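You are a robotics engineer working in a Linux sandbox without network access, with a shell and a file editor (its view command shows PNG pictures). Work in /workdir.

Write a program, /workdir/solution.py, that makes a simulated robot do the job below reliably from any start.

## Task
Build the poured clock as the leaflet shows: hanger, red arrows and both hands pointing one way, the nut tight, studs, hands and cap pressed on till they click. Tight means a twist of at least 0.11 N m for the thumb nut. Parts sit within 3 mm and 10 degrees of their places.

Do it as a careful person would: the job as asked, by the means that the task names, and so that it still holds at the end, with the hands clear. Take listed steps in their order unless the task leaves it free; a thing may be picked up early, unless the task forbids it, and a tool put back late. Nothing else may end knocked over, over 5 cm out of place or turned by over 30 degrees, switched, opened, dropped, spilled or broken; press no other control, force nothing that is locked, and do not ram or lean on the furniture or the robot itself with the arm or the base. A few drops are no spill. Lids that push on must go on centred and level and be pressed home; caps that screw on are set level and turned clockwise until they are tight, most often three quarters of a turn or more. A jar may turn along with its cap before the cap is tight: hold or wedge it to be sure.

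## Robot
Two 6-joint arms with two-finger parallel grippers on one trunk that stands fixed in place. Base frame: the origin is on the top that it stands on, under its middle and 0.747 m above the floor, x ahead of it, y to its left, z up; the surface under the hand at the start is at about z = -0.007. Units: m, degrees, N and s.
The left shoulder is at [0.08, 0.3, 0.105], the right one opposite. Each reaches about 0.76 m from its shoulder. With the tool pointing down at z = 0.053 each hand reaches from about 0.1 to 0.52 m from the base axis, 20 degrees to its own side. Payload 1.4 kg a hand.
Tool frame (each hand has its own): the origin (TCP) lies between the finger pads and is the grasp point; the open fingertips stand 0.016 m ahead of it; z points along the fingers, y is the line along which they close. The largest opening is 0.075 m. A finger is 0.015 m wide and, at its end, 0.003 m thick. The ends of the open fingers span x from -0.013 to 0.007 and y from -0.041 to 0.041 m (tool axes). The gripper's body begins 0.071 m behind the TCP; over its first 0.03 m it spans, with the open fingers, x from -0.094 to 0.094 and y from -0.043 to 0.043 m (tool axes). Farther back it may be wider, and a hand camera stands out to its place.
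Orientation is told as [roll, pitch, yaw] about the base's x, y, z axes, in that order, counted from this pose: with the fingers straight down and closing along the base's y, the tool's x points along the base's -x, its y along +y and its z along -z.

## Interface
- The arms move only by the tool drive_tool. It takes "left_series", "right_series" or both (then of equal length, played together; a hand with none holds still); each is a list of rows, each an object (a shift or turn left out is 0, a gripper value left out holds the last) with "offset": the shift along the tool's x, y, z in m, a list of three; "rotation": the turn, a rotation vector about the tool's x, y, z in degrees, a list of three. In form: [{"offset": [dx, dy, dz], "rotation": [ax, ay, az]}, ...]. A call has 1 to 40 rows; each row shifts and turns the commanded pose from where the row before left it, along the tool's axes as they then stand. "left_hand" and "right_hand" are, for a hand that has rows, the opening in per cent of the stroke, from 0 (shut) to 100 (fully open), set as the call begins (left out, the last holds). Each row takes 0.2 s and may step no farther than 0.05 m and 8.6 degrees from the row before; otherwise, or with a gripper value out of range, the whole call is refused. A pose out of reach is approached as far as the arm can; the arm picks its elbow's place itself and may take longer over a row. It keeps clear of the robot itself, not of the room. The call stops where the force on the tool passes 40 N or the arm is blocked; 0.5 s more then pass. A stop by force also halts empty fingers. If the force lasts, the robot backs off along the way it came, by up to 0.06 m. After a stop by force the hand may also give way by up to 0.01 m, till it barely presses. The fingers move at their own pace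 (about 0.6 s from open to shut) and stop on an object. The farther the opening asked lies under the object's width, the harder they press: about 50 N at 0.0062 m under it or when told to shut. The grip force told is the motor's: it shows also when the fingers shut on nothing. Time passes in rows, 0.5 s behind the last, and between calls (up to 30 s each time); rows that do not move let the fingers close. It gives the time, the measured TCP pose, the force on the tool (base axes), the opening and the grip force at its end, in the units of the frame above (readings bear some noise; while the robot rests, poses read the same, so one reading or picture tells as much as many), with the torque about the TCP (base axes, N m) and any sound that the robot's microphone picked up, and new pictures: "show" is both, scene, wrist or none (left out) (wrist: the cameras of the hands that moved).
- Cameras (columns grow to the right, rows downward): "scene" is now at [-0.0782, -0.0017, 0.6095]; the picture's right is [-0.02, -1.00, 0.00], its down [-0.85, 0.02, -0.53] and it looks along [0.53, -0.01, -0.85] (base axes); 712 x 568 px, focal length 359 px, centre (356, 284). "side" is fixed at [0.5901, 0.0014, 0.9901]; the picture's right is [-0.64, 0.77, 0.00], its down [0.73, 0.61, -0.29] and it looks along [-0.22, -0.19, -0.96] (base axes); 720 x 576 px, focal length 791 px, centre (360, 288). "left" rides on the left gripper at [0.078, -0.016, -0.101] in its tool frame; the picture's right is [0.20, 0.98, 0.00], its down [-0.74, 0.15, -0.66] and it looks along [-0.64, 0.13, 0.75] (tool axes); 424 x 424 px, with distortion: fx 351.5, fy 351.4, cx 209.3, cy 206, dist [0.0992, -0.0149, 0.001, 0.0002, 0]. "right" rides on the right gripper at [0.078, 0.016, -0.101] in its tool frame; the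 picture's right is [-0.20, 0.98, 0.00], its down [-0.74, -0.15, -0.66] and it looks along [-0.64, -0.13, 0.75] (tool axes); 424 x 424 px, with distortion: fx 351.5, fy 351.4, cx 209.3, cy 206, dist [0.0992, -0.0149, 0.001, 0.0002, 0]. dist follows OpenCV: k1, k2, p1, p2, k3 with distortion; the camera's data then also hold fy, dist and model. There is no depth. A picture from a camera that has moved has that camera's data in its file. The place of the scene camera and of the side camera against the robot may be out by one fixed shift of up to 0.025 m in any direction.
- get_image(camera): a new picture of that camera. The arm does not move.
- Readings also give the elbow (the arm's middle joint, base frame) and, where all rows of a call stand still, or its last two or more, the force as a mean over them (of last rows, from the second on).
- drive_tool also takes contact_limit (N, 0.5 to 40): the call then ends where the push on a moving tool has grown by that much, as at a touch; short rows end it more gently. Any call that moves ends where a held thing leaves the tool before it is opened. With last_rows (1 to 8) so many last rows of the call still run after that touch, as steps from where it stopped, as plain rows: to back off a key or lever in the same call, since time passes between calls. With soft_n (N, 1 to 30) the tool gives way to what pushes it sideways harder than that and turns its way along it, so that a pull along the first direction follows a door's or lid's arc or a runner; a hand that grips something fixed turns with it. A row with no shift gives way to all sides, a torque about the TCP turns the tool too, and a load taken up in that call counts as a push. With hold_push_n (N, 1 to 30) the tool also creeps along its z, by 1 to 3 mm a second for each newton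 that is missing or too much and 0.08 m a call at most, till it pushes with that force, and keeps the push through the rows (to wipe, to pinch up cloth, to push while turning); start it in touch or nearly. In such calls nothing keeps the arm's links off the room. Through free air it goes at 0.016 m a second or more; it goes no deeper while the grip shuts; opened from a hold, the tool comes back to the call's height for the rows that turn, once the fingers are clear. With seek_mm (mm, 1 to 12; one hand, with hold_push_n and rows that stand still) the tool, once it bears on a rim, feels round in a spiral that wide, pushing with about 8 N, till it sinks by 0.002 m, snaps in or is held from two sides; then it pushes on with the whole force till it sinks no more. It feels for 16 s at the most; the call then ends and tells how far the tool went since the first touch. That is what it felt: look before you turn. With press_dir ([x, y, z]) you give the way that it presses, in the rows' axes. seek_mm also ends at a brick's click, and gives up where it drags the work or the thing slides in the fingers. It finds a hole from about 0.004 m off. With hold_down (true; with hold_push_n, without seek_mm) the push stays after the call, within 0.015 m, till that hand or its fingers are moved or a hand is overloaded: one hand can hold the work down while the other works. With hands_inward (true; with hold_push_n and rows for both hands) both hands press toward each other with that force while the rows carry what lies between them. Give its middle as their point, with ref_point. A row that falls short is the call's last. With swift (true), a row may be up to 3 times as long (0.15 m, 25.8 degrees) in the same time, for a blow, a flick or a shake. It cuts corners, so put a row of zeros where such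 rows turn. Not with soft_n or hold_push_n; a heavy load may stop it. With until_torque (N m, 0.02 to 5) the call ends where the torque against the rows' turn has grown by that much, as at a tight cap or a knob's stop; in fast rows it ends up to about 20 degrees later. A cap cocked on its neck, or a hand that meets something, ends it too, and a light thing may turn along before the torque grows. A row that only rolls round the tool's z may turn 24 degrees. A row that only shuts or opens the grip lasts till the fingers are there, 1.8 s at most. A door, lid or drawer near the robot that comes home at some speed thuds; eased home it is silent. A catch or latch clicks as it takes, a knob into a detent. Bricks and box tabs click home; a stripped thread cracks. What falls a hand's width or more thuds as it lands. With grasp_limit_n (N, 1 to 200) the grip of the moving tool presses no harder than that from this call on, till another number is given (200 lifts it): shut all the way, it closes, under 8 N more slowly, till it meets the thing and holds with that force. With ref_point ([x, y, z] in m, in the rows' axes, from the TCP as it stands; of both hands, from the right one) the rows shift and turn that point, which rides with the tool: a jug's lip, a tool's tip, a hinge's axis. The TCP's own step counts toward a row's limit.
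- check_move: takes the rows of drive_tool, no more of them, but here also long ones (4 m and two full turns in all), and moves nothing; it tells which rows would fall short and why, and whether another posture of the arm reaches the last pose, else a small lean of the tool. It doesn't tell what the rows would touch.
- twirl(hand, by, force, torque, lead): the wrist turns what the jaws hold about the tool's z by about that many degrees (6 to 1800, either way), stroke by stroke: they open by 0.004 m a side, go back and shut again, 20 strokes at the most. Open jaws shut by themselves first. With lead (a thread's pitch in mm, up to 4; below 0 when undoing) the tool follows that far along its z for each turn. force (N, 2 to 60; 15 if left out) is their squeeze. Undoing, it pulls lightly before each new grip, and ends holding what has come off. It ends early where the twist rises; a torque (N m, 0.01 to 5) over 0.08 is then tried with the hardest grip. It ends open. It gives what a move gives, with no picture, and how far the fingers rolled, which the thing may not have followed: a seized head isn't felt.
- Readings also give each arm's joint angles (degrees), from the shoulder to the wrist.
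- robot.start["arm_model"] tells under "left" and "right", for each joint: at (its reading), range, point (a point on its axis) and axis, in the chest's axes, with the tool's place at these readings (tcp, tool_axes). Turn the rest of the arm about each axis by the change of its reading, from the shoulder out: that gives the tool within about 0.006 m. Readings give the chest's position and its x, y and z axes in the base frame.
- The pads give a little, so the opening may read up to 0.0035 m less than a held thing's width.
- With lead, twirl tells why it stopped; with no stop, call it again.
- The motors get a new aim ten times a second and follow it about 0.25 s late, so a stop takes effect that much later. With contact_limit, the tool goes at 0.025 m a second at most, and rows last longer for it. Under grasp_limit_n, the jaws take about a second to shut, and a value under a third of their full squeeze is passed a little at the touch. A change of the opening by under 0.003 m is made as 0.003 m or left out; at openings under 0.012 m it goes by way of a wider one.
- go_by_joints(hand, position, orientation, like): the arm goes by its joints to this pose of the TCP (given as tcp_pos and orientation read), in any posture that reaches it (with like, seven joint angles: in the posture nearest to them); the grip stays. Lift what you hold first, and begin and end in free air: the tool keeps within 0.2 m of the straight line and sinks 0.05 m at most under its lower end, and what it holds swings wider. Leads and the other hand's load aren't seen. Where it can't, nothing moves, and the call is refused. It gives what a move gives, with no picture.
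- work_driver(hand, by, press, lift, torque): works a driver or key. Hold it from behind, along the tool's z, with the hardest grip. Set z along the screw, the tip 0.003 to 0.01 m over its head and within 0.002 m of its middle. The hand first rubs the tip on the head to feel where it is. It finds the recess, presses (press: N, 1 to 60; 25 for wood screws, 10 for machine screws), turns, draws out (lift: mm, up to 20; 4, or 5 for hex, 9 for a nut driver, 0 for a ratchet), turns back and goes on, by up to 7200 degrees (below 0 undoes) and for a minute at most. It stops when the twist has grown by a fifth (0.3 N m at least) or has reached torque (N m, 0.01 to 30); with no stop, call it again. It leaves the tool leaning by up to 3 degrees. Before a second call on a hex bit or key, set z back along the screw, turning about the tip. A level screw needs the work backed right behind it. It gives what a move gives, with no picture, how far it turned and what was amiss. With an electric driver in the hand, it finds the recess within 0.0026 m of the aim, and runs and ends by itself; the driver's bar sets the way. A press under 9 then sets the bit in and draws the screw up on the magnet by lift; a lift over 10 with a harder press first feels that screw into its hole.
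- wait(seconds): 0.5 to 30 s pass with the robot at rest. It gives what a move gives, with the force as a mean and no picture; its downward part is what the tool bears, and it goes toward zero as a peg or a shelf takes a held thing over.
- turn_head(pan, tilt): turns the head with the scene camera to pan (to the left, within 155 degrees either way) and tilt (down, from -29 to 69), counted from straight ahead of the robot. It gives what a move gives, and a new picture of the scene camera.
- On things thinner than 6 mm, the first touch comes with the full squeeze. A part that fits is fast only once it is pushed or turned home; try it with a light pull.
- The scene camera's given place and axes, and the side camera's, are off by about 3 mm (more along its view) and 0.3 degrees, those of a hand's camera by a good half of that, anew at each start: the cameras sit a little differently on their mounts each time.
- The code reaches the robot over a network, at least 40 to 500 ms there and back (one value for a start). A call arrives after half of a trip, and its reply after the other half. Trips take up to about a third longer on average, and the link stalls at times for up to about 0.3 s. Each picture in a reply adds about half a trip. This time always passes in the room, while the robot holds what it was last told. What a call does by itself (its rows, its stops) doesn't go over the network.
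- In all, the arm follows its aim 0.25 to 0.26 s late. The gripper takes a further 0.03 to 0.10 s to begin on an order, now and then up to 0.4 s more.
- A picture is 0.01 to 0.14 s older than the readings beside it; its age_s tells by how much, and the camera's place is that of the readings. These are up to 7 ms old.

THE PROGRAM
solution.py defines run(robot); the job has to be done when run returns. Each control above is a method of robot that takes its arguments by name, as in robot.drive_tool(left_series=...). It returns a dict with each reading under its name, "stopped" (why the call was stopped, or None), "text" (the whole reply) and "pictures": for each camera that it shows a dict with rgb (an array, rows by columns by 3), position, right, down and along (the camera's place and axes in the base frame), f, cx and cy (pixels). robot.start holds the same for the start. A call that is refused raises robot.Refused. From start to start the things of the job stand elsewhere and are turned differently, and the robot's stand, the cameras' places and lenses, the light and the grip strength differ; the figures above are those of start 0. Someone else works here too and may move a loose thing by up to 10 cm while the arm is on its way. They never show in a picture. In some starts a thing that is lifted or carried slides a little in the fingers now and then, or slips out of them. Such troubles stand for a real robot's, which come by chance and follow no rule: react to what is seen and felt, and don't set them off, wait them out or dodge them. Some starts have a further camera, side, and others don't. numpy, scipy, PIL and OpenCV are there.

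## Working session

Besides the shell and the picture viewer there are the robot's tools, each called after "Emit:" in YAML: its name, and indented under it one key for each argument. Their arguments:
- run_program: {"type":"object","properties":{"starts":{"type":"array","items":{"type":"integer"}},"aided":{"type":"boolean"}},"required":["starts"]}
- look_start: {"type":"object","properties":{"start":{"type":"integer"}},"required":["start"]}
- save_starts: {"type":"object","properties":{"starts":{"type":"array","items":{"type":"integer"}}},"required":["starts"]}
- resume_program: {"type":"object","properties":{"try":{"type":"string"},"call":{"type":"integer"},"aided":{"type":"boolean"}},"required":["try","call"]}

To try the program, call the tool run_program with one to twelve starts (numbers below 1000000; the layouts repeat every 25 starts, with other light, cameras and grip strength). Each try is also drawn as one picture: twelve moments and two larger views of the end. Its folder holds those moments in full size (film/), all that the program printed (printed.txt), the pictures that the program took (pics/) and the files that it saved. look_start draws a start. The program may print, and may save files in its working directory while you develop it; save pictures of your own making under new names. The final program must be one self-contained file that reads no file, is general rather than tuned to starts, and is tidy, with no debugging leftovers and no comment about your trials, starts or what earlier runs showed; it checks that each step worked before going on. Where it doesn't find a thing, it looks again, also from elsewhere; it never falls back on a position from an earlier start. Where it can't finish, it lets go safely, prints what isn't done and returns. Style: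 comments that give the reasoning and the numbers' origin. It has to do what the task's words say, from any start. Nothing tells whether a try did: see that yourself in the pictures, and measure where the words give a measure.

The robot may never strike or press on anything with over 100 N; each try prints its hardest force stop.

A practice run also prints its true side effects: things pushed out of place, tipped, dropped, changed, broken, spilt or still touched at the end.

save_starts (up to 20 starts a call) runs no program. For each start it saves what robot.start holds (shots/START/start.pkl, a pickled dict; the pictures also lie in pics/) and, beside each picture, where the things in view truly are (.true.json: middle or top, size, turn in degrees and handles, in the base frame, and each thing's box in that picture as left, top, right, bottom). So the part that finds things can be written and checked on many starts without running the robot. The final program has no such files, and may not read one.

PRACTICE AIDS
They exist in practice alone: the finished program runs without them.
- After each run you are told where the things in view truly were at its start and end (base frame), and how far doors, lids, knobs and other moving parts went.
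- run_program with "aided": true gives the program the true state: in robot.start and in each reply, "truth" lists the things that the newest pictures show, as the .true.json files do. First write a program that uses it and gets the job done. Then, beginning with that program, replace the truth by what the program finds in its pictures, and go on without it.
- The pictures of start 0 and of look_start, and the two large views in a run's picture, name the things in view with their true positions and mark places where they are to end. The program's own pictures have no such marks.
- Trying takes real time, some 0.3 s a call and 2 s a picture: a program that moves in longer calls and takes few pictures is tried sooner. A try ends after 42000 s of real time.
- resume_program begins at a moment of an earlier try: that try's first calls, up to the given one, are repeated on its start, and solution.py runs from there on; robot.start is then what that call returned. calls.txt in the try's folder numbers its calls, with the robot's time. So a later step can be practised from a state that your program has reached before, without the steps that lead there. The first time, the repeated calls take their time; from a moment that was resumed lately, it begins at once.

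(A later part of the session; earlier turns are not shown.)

View /workdir/v/a.png

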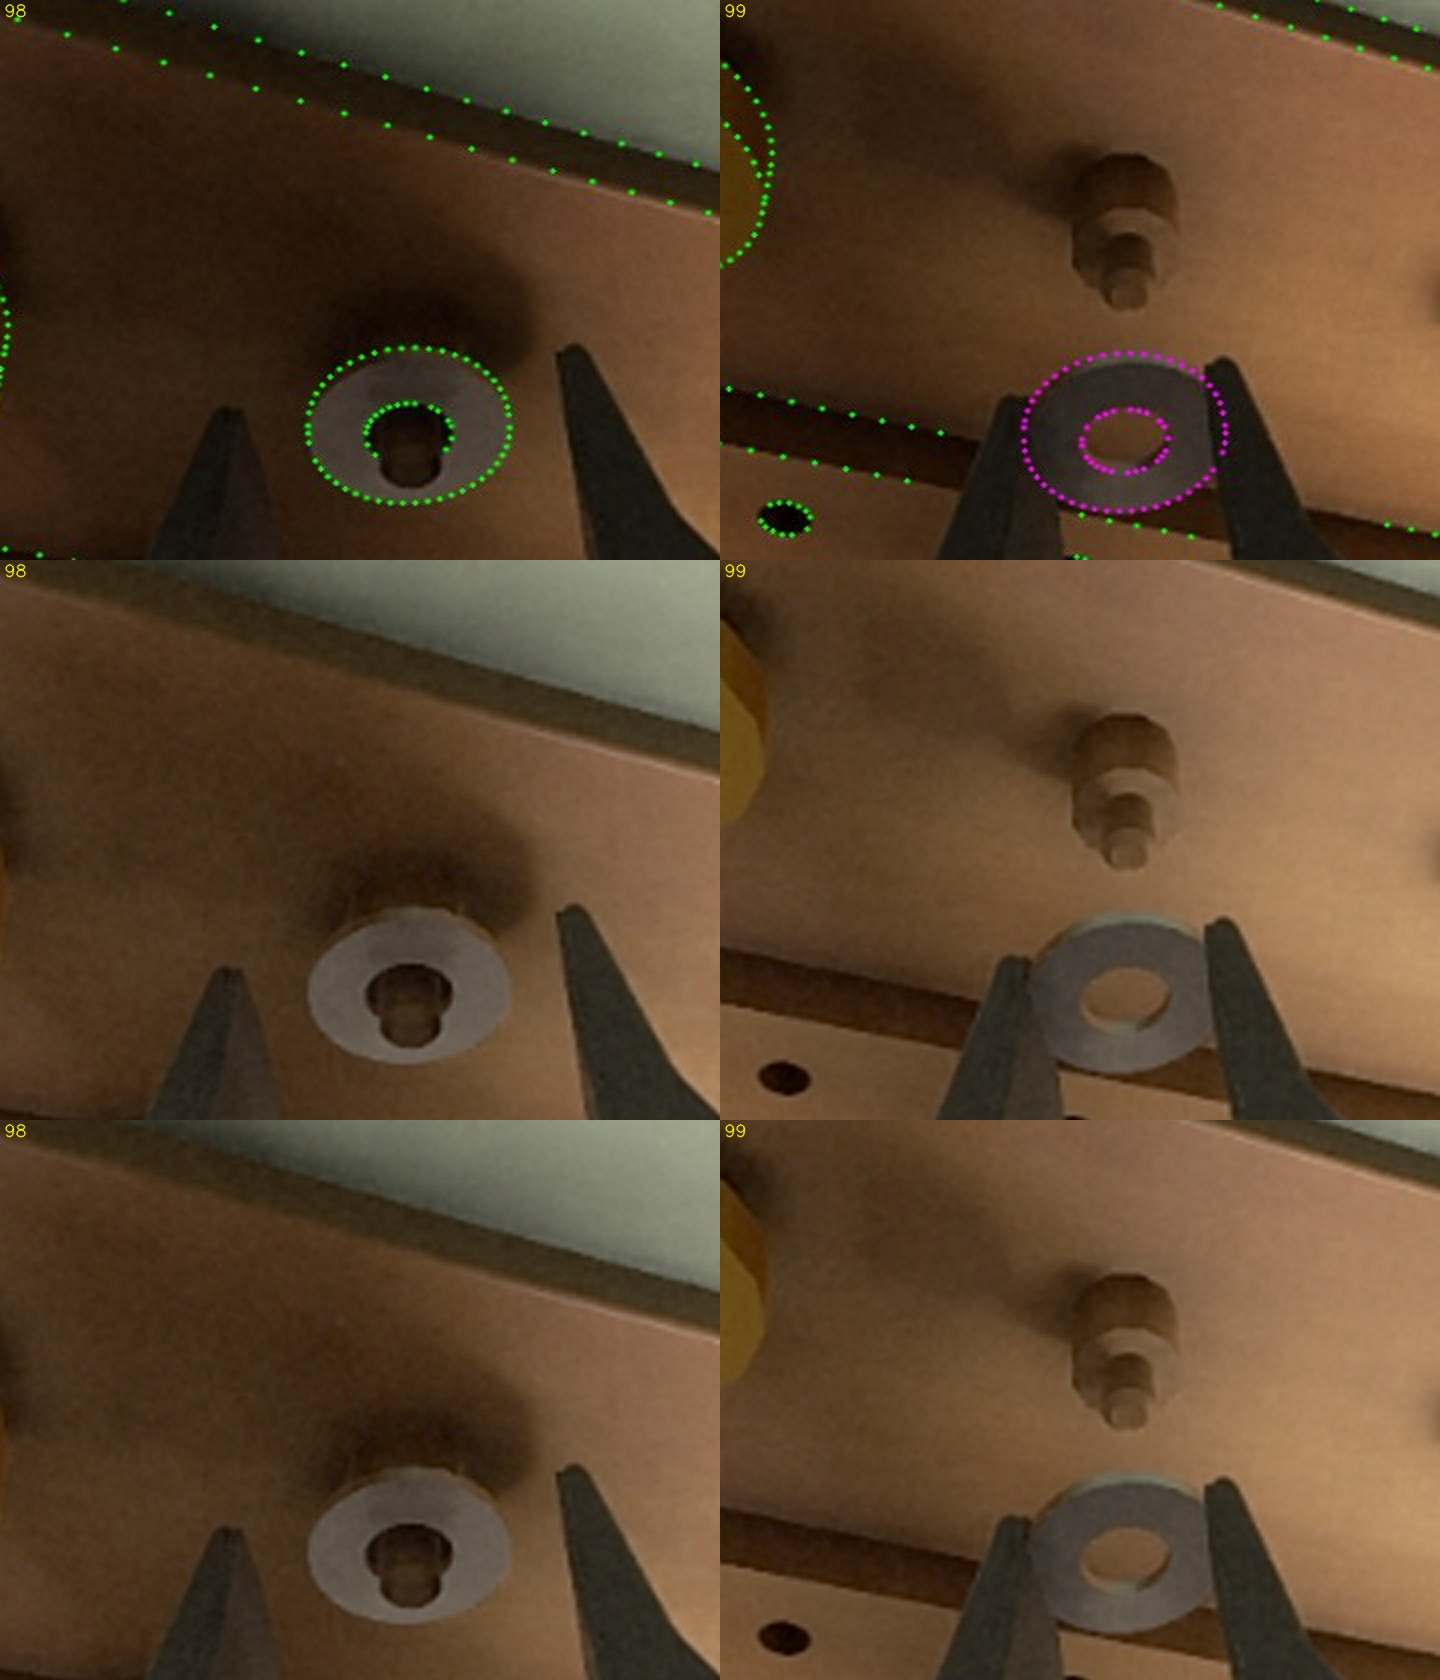

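```bash
cd /workdir; wc -l src/*.py dev/*.py; cat src/a_base.py src/b_shapes.py src/c_belief.py
```

```text
   131 src/a_base.py
   224 src/b_shapes.py
    99 src/c_belief.py
   239 src/d_vision.py
   175 src/e_arm.py
   161 src/f_world.py
   176 src/g_motion.py
    93 src/h_search.py
   128 src/i_handling.py
    25 dev/armfit.py
    15 dev/avg_side.py
    10 dev/build.py
    43 dev/cam.py
    29 dev/colors.py
    34 dev/dialba.py
    13 dev/ed.py
    24 dev/fing.py
    34 dev/fingba.py
    36 dev/fingba2.py
    94 dev/geo.py
    55 dev/geoba.py
     7 dev/gr.py
    63 dev/hooks.py
    85 dev/kin.py
     9 dev/lay.py
    13 dev/lf.py
  1525 dev/live.py
    36 dev/m1.py
     7 dev/m2.py
    40 dev/m3.py
    17 dev/m4.py
    17 dev/mont.py
    17 dev/mv.py
    23 dev/off.py
    10 dev/ov.py
  1507 dev/prog.py
    29 dev/r1.py
     3 dev/r2.py
     7 dev/runs.py
    17 dev/s4.py
    20 dev/s5.py
    30 dev/step.py
    15 dev/step2.py
    11 dev/step3.py
    12 dev/t_cls.py
    16 dev/t_cm.py
    19 dev/t_dial.py
    18 dev/t_head.py
    14 dev/t_plan.py
     8 dev/truth.py
  5433 total
"""Builds the poured clock of the leaflet.

The arms are soft and their readings are some degrees out, while the parts fit within
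tenths of a millimetre. So one Kalman filter keeps the errors of both arms and of the
cameras together with the poses of all things, and every picture updates it by fitting the
things' edges. Each part is brought over its seat by that filter, finds the last half
millimetre by touch, and is looked at again before the next one is taken.

Lengths are millimetres and angles radians, except at the robot's interface.
"""
import copy
import itertools

import cv2
import numpy as np
from numpy.linalg import inv, norm
from scipy.spatial import ConvexHull
from scipy.spatial.transform import Rotation

DEG = np.pi / 180
X, Y, Z = range(3)


class Trouble(Exception):
    """A step did not work out; it may be tried again."""


# ------------------------------------------------------------------ poses

def shift(x=0.0, y=0.0, z=0.0):
    pose = np.eye(4)
    pose[:3, 3] = x, y, z
    return pose


def turn(axis, angle):
    """The pose turned about one axis; an array of angles gives an array of poses."""
    pose = np.tile(np.eye(4), np.shape(angle) + (1, 1))
    a, b = (axis + 1) % 3, (axis + 2) % 3
    pose[..., a, a] = pose[..., b, b] = np.cos(angle)
    pose[..., b, a] = np.sin(angle)
    pose[..., a, b] = -np.sin(angle)
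    return pose


def twist(six):
    """Shift and rotation vector as a pose."""
    six = np.asarray(six, float)
    pose = np.tile(np.eye(4), six.shape[:-1] + (1, 1))
    pose[..., :3, :3] = Rotation.from_rotvec(six[..., 3:]).as_matrix()
    pose[..., :3, 3] = six[..., :3]
    return pose


def untwist(pose):
    return np.r_[pose[:3, 3], Rotation.from_matrix(pose[:3, :3]).as_rotvec()]


def apply(pose, points):
    return points @ np.swapaxes(pose[..., :3, :3], -1, -2) + pose[..., None, :3, 3]


def adjoint(pose):
    """Carries a small twist from the pose's own axes to the axes it is given in."""
    out = np.zeros((6, 6))
    out[:3, :3] = out[3:, 3:] = pose[:3, :3]
    out[:3, 3:] = np.cross(pose[:3, 3], pose[:3, :3].T).T
    return out


def wrap(angle):
    return (angle + np.pi) % (2 * np.pi) - np.pi


def yaw_of(pose):
    return np.arctan2(pose[1, 0] - pose[0, 1], pose[0, 0] + pose[1, 1])


def tilt_of(pose):
    return np.arccos(np.clip(pose[2, 2], -1, 1))


def upright(pose):
    """The pose with its tilt taken out."""
    return shift(*pose[:3, 3]) @ turn(Z, yaw_of(pose))


# ------------------------------------------------------------------ arm kinematics

# Offset and axis of each joint, and the joints' ranges, as in robot.start["arm_model"].
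# The fingers stand 44 mm off the last joint's axis.
LINKS = [((60, 0, 105), Z), ((20, 0, 0), Y), ((0, 0, 264), Y),
         ((-60, 0, 245), Y), ((0, 0, 74), X), ((0, 0, 0), Z)]
TCP = np.array([44, 0, 166.2])
ARM_Y = 300
RANGES = DEG * np.array([[-148, -88, 2, -88, -88, -118], [148, 118, 175, 88, 88, 118]])
STROKE = 75
DOWN = turn(Y, np.pi)                   # the tool's axes with the fingers straight down


def link_poses(side, joints):
    """Poses of the six links and of the tool; side is 1 for the left arm, -1 for the right."""
    pose, poses = shift(y=side * ARM_Y), []
    for k, (offset, axis) in enumerate(LINKS):
        pose = pose @ shift(*offset) @ turn(axis, joints[..., k])
        poses.append(pose)
    return poses + [pose @ shift(*TCP)]


def joints_for(side, tool):
    """Closed-form joint angles with the elbow up; NaN where a pose is out of reach."""
    wrist = tool[..., :3, 3] - tool[..., :3, :3] @ TCP - LINKS[0][0] - [0, side * ARM_Y, 0]
    swivel = np.arctan2(wrist[..., 1], wrist[..., 0])
    hand = turn(Z, -swivel) @ tool
    pitch = np.arctan2(hand[..., 0, 2], hand[..., 2, 2]) % (2 * np.pi)
    out = norm(wrist[..., :2], axis=-1) - 20 - 74 * np.sin(pitch)
    up = wrist[..., 2] - 74 * np.cos(pitch)
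    upper, fore = 264, np.hypot(245, 60)
    cosine = (out ** 2 + up ** 2 - upper ** 2 - fore ** 2) / (2 * upper * fore)
    bend = np.arccos(np.where(abs(cosine) < 1, cosine, np.nan))
    shoulder = np.arctan2(out, up) - np.arctan2(fore * np.sin(bend), upper + fore * cosine)
    elbow = bend + np.arctan2(60, 245)
    return np.stack([swivel, shoulder, elbow, pitch - shoulder - elbow,
                     np.arcsin(np.clip(-hand[..., 1, 2], -1, 1)),
                     np.arctan2(hand[..., 1, 0], hand[..., 1, 1])], -1)


def joint_room(joints):
    """How far the joint nearest to its end stop is from it; negative if out of reach."""
    room = np.minimum(joints - RANGES[0], RANGES[1] - joints).min(-1)
    return np.nan_to_num(room, nan=-1.0)
# ------------------------------------------------------------------ shapes

TABLE, GREY, DARK, PAPER, WOOD, GOLD, RED, BLUE = range(8)      # colour classes


def box(x0, x1, y0, y1):
    (x0, x1), (y0, y1) = sorted((x0, x1)), sorted((y0, y1))
    return np.array([[x0, y0], [x1, y0], [x1, y1], [x0, y1]], float)


def circle(diameter, x=0.0, y=0.0, corners=32):
    """A polygon whose sides touch the circle."""
    angle = (np.arange(corners) + 0.5) * 2 * np.pi / corners
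    return [x, y] + diameter / 2 / np.cos(np.pi / corners) * np.c_[np.cos(angle), np.sin(angle)]


def grid(xs, ys):
    return np.array(list(itertools.product(xs, ys)), float)


def at_height(outline, z):
    return np.c_[outline, np.full(len(outline), z)]


class Shape:
    """What a thing looks like: edge points, convex solids and spots of known colour."""

    def __init__(self, spacing):
        self.spacing = spacing
        self.edges = np.zeros((0, 13))      # point, direction, both faces' normals, is it sharp
        self.spots = np.zeros((0, 5))       # point, colour class, weight (below 0: not this class)
        self.solids = []                    # each as its planes' equations and its corners
        self.corners = np.zeros((0, 3))

    def line(self, start, end, left=(0, 0, 1), right=(0, 0, 1), sharp=True):
        way = np.subtract(end, start)
        count = max(1, round(norm(way) / self.spacing))
        points = start + np.outer((np.arange(count) + 0.5) / count, way)
        rest = np.tile(np.r_[way / norm(way), left, right, sharp], (count, 1))
        self.edges = np.r_[self.edges, np.c_[points, rest]]
        return self

    def mark(self, outline, z):
        """An outline on a level face: a print or the mouth of a hole."""
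        points = at_height(outline, z)
        for start, end in zip(points, np.roll(points, -1, 0)):
            self.line(start, end)
        return self

    def solid(self, corners):
        self.solids.append((np.unique(ConvexHull(corners).equations.round(5), axis=0), corners))
        self.corners = np.r_[self.corners, corners]
        return self

    def loft(self, levels):
        """A convex body through (outline, height, sharp) levels. Edges that are not sharp,
        or have no contrast across them, count only where they form the silhouette."""
        rings = np.array([at_height(outline, z) for outline, z, _ in levels])
        ahead = np.roll(rings, -1, 1)
        faces = np.cross(ahead[:-1] - rings[:-1], rings[1:] - rings[:-1])
        faces /= norm(faces, axis=2, keepdims=True)
        lid = np.broadcast_to([0.0, 0.0, 1.0], faces[:1].shape)
        faces = np.r_[-lid, faces, lid]
        for level, k in np.ndindex(rings.shape[:2]):
            below, above = faces[level], faces[level + 1]
            self.line(rings[level, k], ahead[level, k], below[k], above[k], levels[level][2])
            if level:
                self.line(rings[level - 1, k], rings[level, k], below[k - 1], below[k], False)
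        return self.solid(rings[:, ::max(1, rings.shape[1] // 16)].reshape(-1, 3))

    def prism(self, outline, z0, z1, sharp_top=True):
        return self.loft([(outline, z0, False), (outline, z1, sharp_top)])

    def lathe(self, profile):
        return self.loft([(circle(diameter), z, False) for diameter, z in profile])

    def colour(self, kind, points, z, weight=1.0):
        points = at_height(np.reshape(points, (-1, 2)), z)
        rest = np.tile([kind, weight / len(points)], (len(points), 1))
        self.spots = np.r_[self.spots, np.c_[points, rest]]
        return self

    def arrow(self, half_width, base, tip, z, weight):
        outline = np.array([[-half_width, base], [half_width, base], [0, tip]])
        return self.mark(outline, z).colour(RED, 0.3 * outline + 0.7 * outline.mean(0), z, weight)


# All sizes below were measured by fitting these shapes to close pictures of the kit.
# Each thing's origin is under its axis, and its arrow or tip points along +y.

def holder_shape():
    shape = Shape(4).prism(box(-85, 85, -75, 100), 0, 11.7).arrow(11.8, 80.4, 97.1, 12, 0.5)
    bracket = [(34.7, -34.7), (34.7, 34.7), (14.1, 34.7), (14.1, 28.8),
               (28.8, 28.8), (28.8, -28.8), (14.1, -28.8), (14.1, -34.7)]
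    for sx in (-1, 1):
        shape.mark(np.multiply(bracket, [sx, 1]), 18.2)
        bars = [box(sx * 28.8, sx * 34.7, -34.7, 34.7)]
        for sy in (-1, 1):
            shape.prism(circle(13.7, sx * 46.1, sy * 46.1), 12, 33)
            bars.append(box(sx * 14.1, sx * 28.8, sy * 28.8, sy * 34.7))
        for bar in bars:
            shape.solid(np.r_[at_height(bar, 12), at_height(bar, 18.2)])
    plate = np.r_[grid((-73, 73), (-63, -25, 12, 50, 88)), grid((-30, 30), (-63, 88)), [[0, 62]]]
    around = np.r_[grid((-99, 99), (-55, 12, 80)), grid((-65, 0, 65), (-89, 114))]
    return shape.colour(GREY, plate, 12).colour(GREY, around, 12, -0.7)


def board_shape():
    shape = Shape(4).prism(box(-90, 90, -110, 110), 0, 7.6).prism(box(-80, 80, -42, -18), 8, 18)
    for y in (20, 50):
        shape.prism(box(-19.9, 79.7, y - 3.8, y + 3.8), 8, 17.7)
    for x in (-60, -20, 20, 60):
        shape.mark(circle(6.6, x, -30, 16), 18)
    for name in ("hanger", "rubber washer", "steel washer", "thumb nut"):
        peg = circle(6, *ON_BOARD[name][:2], 8)
        shape.solid(np.r_[at_height(peg, 8), at_height(peg, 24.5)])
    wood = np.r_[grid((-80, 80), (-100, -60, 0, 60, 100)), grid((-30, 25), (-55, 0, 100))]
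    around = np.r_[grid((-104, 104), (-90, 0, 90)), grid((-70, 0, 70), (-124, 124))]
    return shape.colour(WOOD, wood, 8).colour(WOOD, around, 8, -0.7)


def dial_shape():
    shape = Shape(3).prism(circle(150, corners=96), 0, 5, False).mark(circle(8.6), 5)
    for hour in range(12):
        outline = box(-1.2, 1.2, 56.9, 69.2) if hour % 3 else circle(6.5, 0, 60, 24)
        shape.mark(outline @ turn(Z, hour * 30 * DEG)[:2, :2], 5)
    shape.colour(BLUE, np.r_[circle(125, corners=12), circle(40, corners=5)], 5)
    shape.colour(BLUE, circle(178, corners=12), 5, -0.7).colour(BLUE, [0, 37.5], 5, -0.3)
    return shape.arrow(6.1, 33.1, 46, 5, 0.5)


def movement_shape():
    def rounded(inset):                 # 56 mm square, its edges rounded by 2.5 mm
        arcs = circle(2 * (2.5 - inset), corners=16)
        return arcs + 25.5 * np.sign(arcs)

    profile = [(0.7, 0.7), (0, 2.5), (0, 14.5), (0.2, 15.5), (0.7, 16.3), (1.5, 16.8), (2.3, 17)]
    shape = Shape(2).loft([(rounded(inset), z, False) for inset, z in profile])
    for (_, z0), (diameter, z1) in zip([(0, 17)] + SHAFT, SHAFT):
        shape.prism(circle(diameter, corners=24), z0, z1)
    shape.colour(DARK, np.r_[grid((-20, 20), (-20, 0, 20)), [[0, -20]]], 17)
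    return shape.colour(DARK, circle(104, corners=10), 10, -1).arrow(7.4, 15.8, 26.3, 17, 0.8)


def washer_shape(diameter, height, kind):
    shape = Shape(1).prism(circle(diameter, corners=48), 0, height, False)
    shape.mark(circle(8.6), height).colour(kind, circle(diameter / 2 + 4.3, corners=8), height)
    return shape.colour(kind, circle(diameter + 12, corners=8), height / 2, -0.7)


def nut_shape():
    shape = Shape(1).prism(circle(22.5, corners=48), 0, 8).mark(circle(8.5), 8)
    return shape.colour(GOLD, circle(16, corners=8), 8).colour(GOLD, circle(40, corners=8), 4, -0.7)


def hanger_shape():
    shape = Shape(1.5).prism(box(-11, 11, -12, 46), 0, 1.2, False)
    shape.prism(box(-5.9, 5.9, 46, 60), 0, 1.2, False)
    shape.mark(circle(8.6), 1.2).mark(circle(5.3, 0, 53, 16), 1.2)
    shape.colour(GREY, grid((-7, 7), (-7, 10, 25, 40)), 1.2)
    return shape.colour(GREY, grid((-17, 17), (-7, 10, 25, 40)), 0, -0.7)


def hand_shape(hole, half_width, widest, length, kind):
    blade = [(3, 6), (half_width, widest), (0, length), (-half_width, widest), (-3, 6)]
    shape = Shape(1.5).prism(circle(15), 0, 6.5).mark(circle(hole, corners=24), 6.5)
    shape.prism(np.array(blade), 0, 1.3, False)
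    along = np.linspace(12, widest, 4)
    shape.colour(kind, grid([0], along), 1.3, 0.6).colour(kind, circle(10, corners=6), 6.5, 0.4)
    return shape.colour(kind, grid((-13, 13), along), 0, -0.7)


def knob_shape(profile, kind):
    """A stud or the cap: 12 mm wide and round."""
    top = profile[-1][1]
    shape = Shape(1).lathe(profile).colour(kind, circle(5, corners=6), top)
    return shape.colour(kind, circle(30, corners=8), top - 5, -0.7)


def leaflet_shape():
    """An A3 sheet that leans back on its foot; the origin is under its front edge."""
    foot, top = box(-210, 210, 0, 136), box(-210, 210, 134, 136)
    shape = Shape(6).loft([(foot, 0, False), (top, 265, False)])
    shape.solid(np.r_[at_height(box(-210, 210, 0, 195), 0), at_height(foot, 3)])
    for part in (0.07, 0.36, 0.65, 0.94):
        y, z = [134 * part - 1], 265 * part
        shape.colour(PAPER, grid(np.linspace(-195, 195, 7), y), z, 0.25)
        shape.colour(PAPER, grid((-232, 232), y), z, -0.08)
    shape.colour(PAPER, grid((-150, 0, 150), [145]), 287, -0.2)
    return shape.colour(TABLE, grid(np.linspace(-195, 195, 7), [-14]), 0, 0.4)


def finger_outline(opening):
    """Lines of both fingers that their camera sees against the background, in tool axes."""
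    lines = ([(6, 0, 13.8), (-3.2, 0, 13.8)],
             [(-4.23, 0, 13.8), (-20.4, 0.29, -4), (-36.4, 1.4, -22), (-51.55, 2.5, -38)],
             [(7, 2.92, 13), (7.1, 7.52, -13.2), (7.2, 20.7, -45)],
             [(7, 0.4, 13.8), (7, 2.2, 13.8)])
    shape = Shape(1.5)
    for side, line in itertools.product((-1, 1), lines):
        points = np.add(line, [0, opening / 2, 0]) * [1, side, 1]
        for start, end in zip(points, points[1:]):
            shape.line(start, end, (1, 0, 0), (1, 0, 0))
    return shape


# The movement's shaft from the thread up to the pin: diameter and height of each step.
SHAFT = [(8, 33.1), (7.2, 38.6), (5.8, 45.6), (4, 52.3), (2.2, 57)]
# Where the parts lie on the parts board, 18 mm over its underside: x, y and turn.
ON_BOARD = {"hanger": (-60, 30, 0), "rubber washer": (-60, -85, 0),
            "steel washer": (-10, -85, 0), "thumb nut": (40, -85, 0),
            "hour hand": (5, 88, np.pi), "minute hand": (55, 88, np.pi)}
SHAPES = {
    "holder": holder_shape(), "board": board_shape(), "dial": dial_shape(),
    "movement": movement_shape(), "leaflet": leaflet_shape(), "hanger": hanger_shape(),
    "puck": Shape(3).prism(circle(76, corners=64), 0, 35).colour(WOOD, circle(50, corners=8), 35),
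    "rubber washer": washer_shape(24, 3, DARK), "steel washer": washer_shape(20, 1.6, GREY),
    "thumb nut": nut_shape(),
    "hour hand": hand_shape(6, 6.4, 27.7, 40, GREY),
    "minute hand": hand_shape(4.2, 4.4, 47.6, 68, GOLD),
    "stud": knob_shape([(12, 4.6), (12, 12.2), (11.1, 13.3), (9, 13.7)], GOLD)
    .lathe([(6, 0), (6, 4.6)]),
    "cap": knob_shape([(12, 0), (12, 9), (4, 12)], RED),
}
# ------------------------------------------------------------------ what is known, and how well

def doubt(xy=0.0, z=0.0, tilt=0.0, yaw=0.0):
    """Standard deviations of a pose; the angles are given in degrees."""
    return np.array([xy, xy, z, tilt * DEG, tilt * DEG, yaw * DEG])


class Belief:
    """One Kalman filter over all unknowns, so that what a picture tells of one thing also
    corrects the arm that took it and everything that arm has seen before."""

    def __init__(self):
        self.mean = np.zeros(0)
        self.cov = np.zeros((0, 0))

    def add(self, sigmas):
        index = len(self.mean) + np.arange(len(sigmas))
        self.mean = np.pad(self.mean, (0, len(index)))
        self.cov = np.pad(self.cov, (0, len(index)))
        self.fade(index, 0, sigmas)
        return index

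    def fade(self, index, kept, sigmas):
        """These unknowns keep that share of their value and get fresh noise."""
        scale = np.ones(len(self.mean))
        scale[index] = kept
        self.mean = self.mean * scale
        self.cov = self.cov * np.outer(scale, scale)
        self.cov[index, index] += np.square(sigmas)

    def gain(self, rows):
        """Kalman gain for measurement rows that are scaled to unit noise."""
        spread = self.cov @ rows.T
        return spread @ inv(rows @ spread + np.eye(len(rows)))

    def update(self, rows, misses):
        gain = self.gain(rows)
        self.mean = self.mean + gain @ misses
        cov = self.cov - gain @ (rows @ self.cov)
        self.cov = (cov + cov.T) / 2


class Frame:
    """A pose that is known, with some doubt, relative to a parent frame."""

    def __init__(self, belief, parent, local, sigmas):
        self.belief, self.parent, self.local = belief, parent, local
        self.index = belief.add(sigmas)

    def state(self):
        """The pose in base axes and its twist for a change of each unknown."""
        if self.parent:
            base, slopes = self.parent.state()
        else:
            base, slopes = np.eye(4), np.zeros((6, len(self.belief.mean)))
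        error = self.belief.mean[self.index]
        slopes[:, self.index] = adjoint(base @ self.local @ shift(*error[:3]))
        return base @ self.local @ twist(error), slopes

    @property
    def pose(self):
        return self.state()[0]

    def seen_from(self, other):
        """The pose in the other's axes, with the slopes in its own."""
        (pose, slopes), (base, base_slopes) = self.state(), other.state()
        return inv(base) @ pose, adjoint(inv(pose)) @ (slopes - base_slopes)

    def within(self, other):
        return inv(other.pose) @ self.pose

    def put(self, parent, local, sigmas):
        """Forgets where it was."""
        self.parent, self.local = parent, local
        self.belief.fade(self.index, 0, sigmas)

    def loosen(self, sigmas):
        self.belief.fade(self.index, 1, sigmas)

    def hand_over(self, parent, step=np.eye(4)):
        """From now on it moves with another parent; what is known of it is kept. A step in
        its own axes corrects a pose that was taken for a look-alike."""
        local, slopes = self.seen_from(parent)
        self.parent, self.local = parent, local @ step
        change = np.eye(len(self.belief.mean))
        change[self.index] = adjoint(inv(step)) @ slopes
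        self.belief.cov = change @ self.belief.cov @ change.T
        self.belief.mean = self.belief.mean.copy()
        self.belief.mean[self.index] = 0


class Thing(Frame):
    def __init__(self, belief, name, shape):
        super().__init__(belief, None, np.eye(4), doubt())
        self.name, self.shape = name, shape

    def rests_on(self, other):
        parent = self.parent
        return parent is other or isinstance(parent, Thing) and parent.rests_on(other)
```

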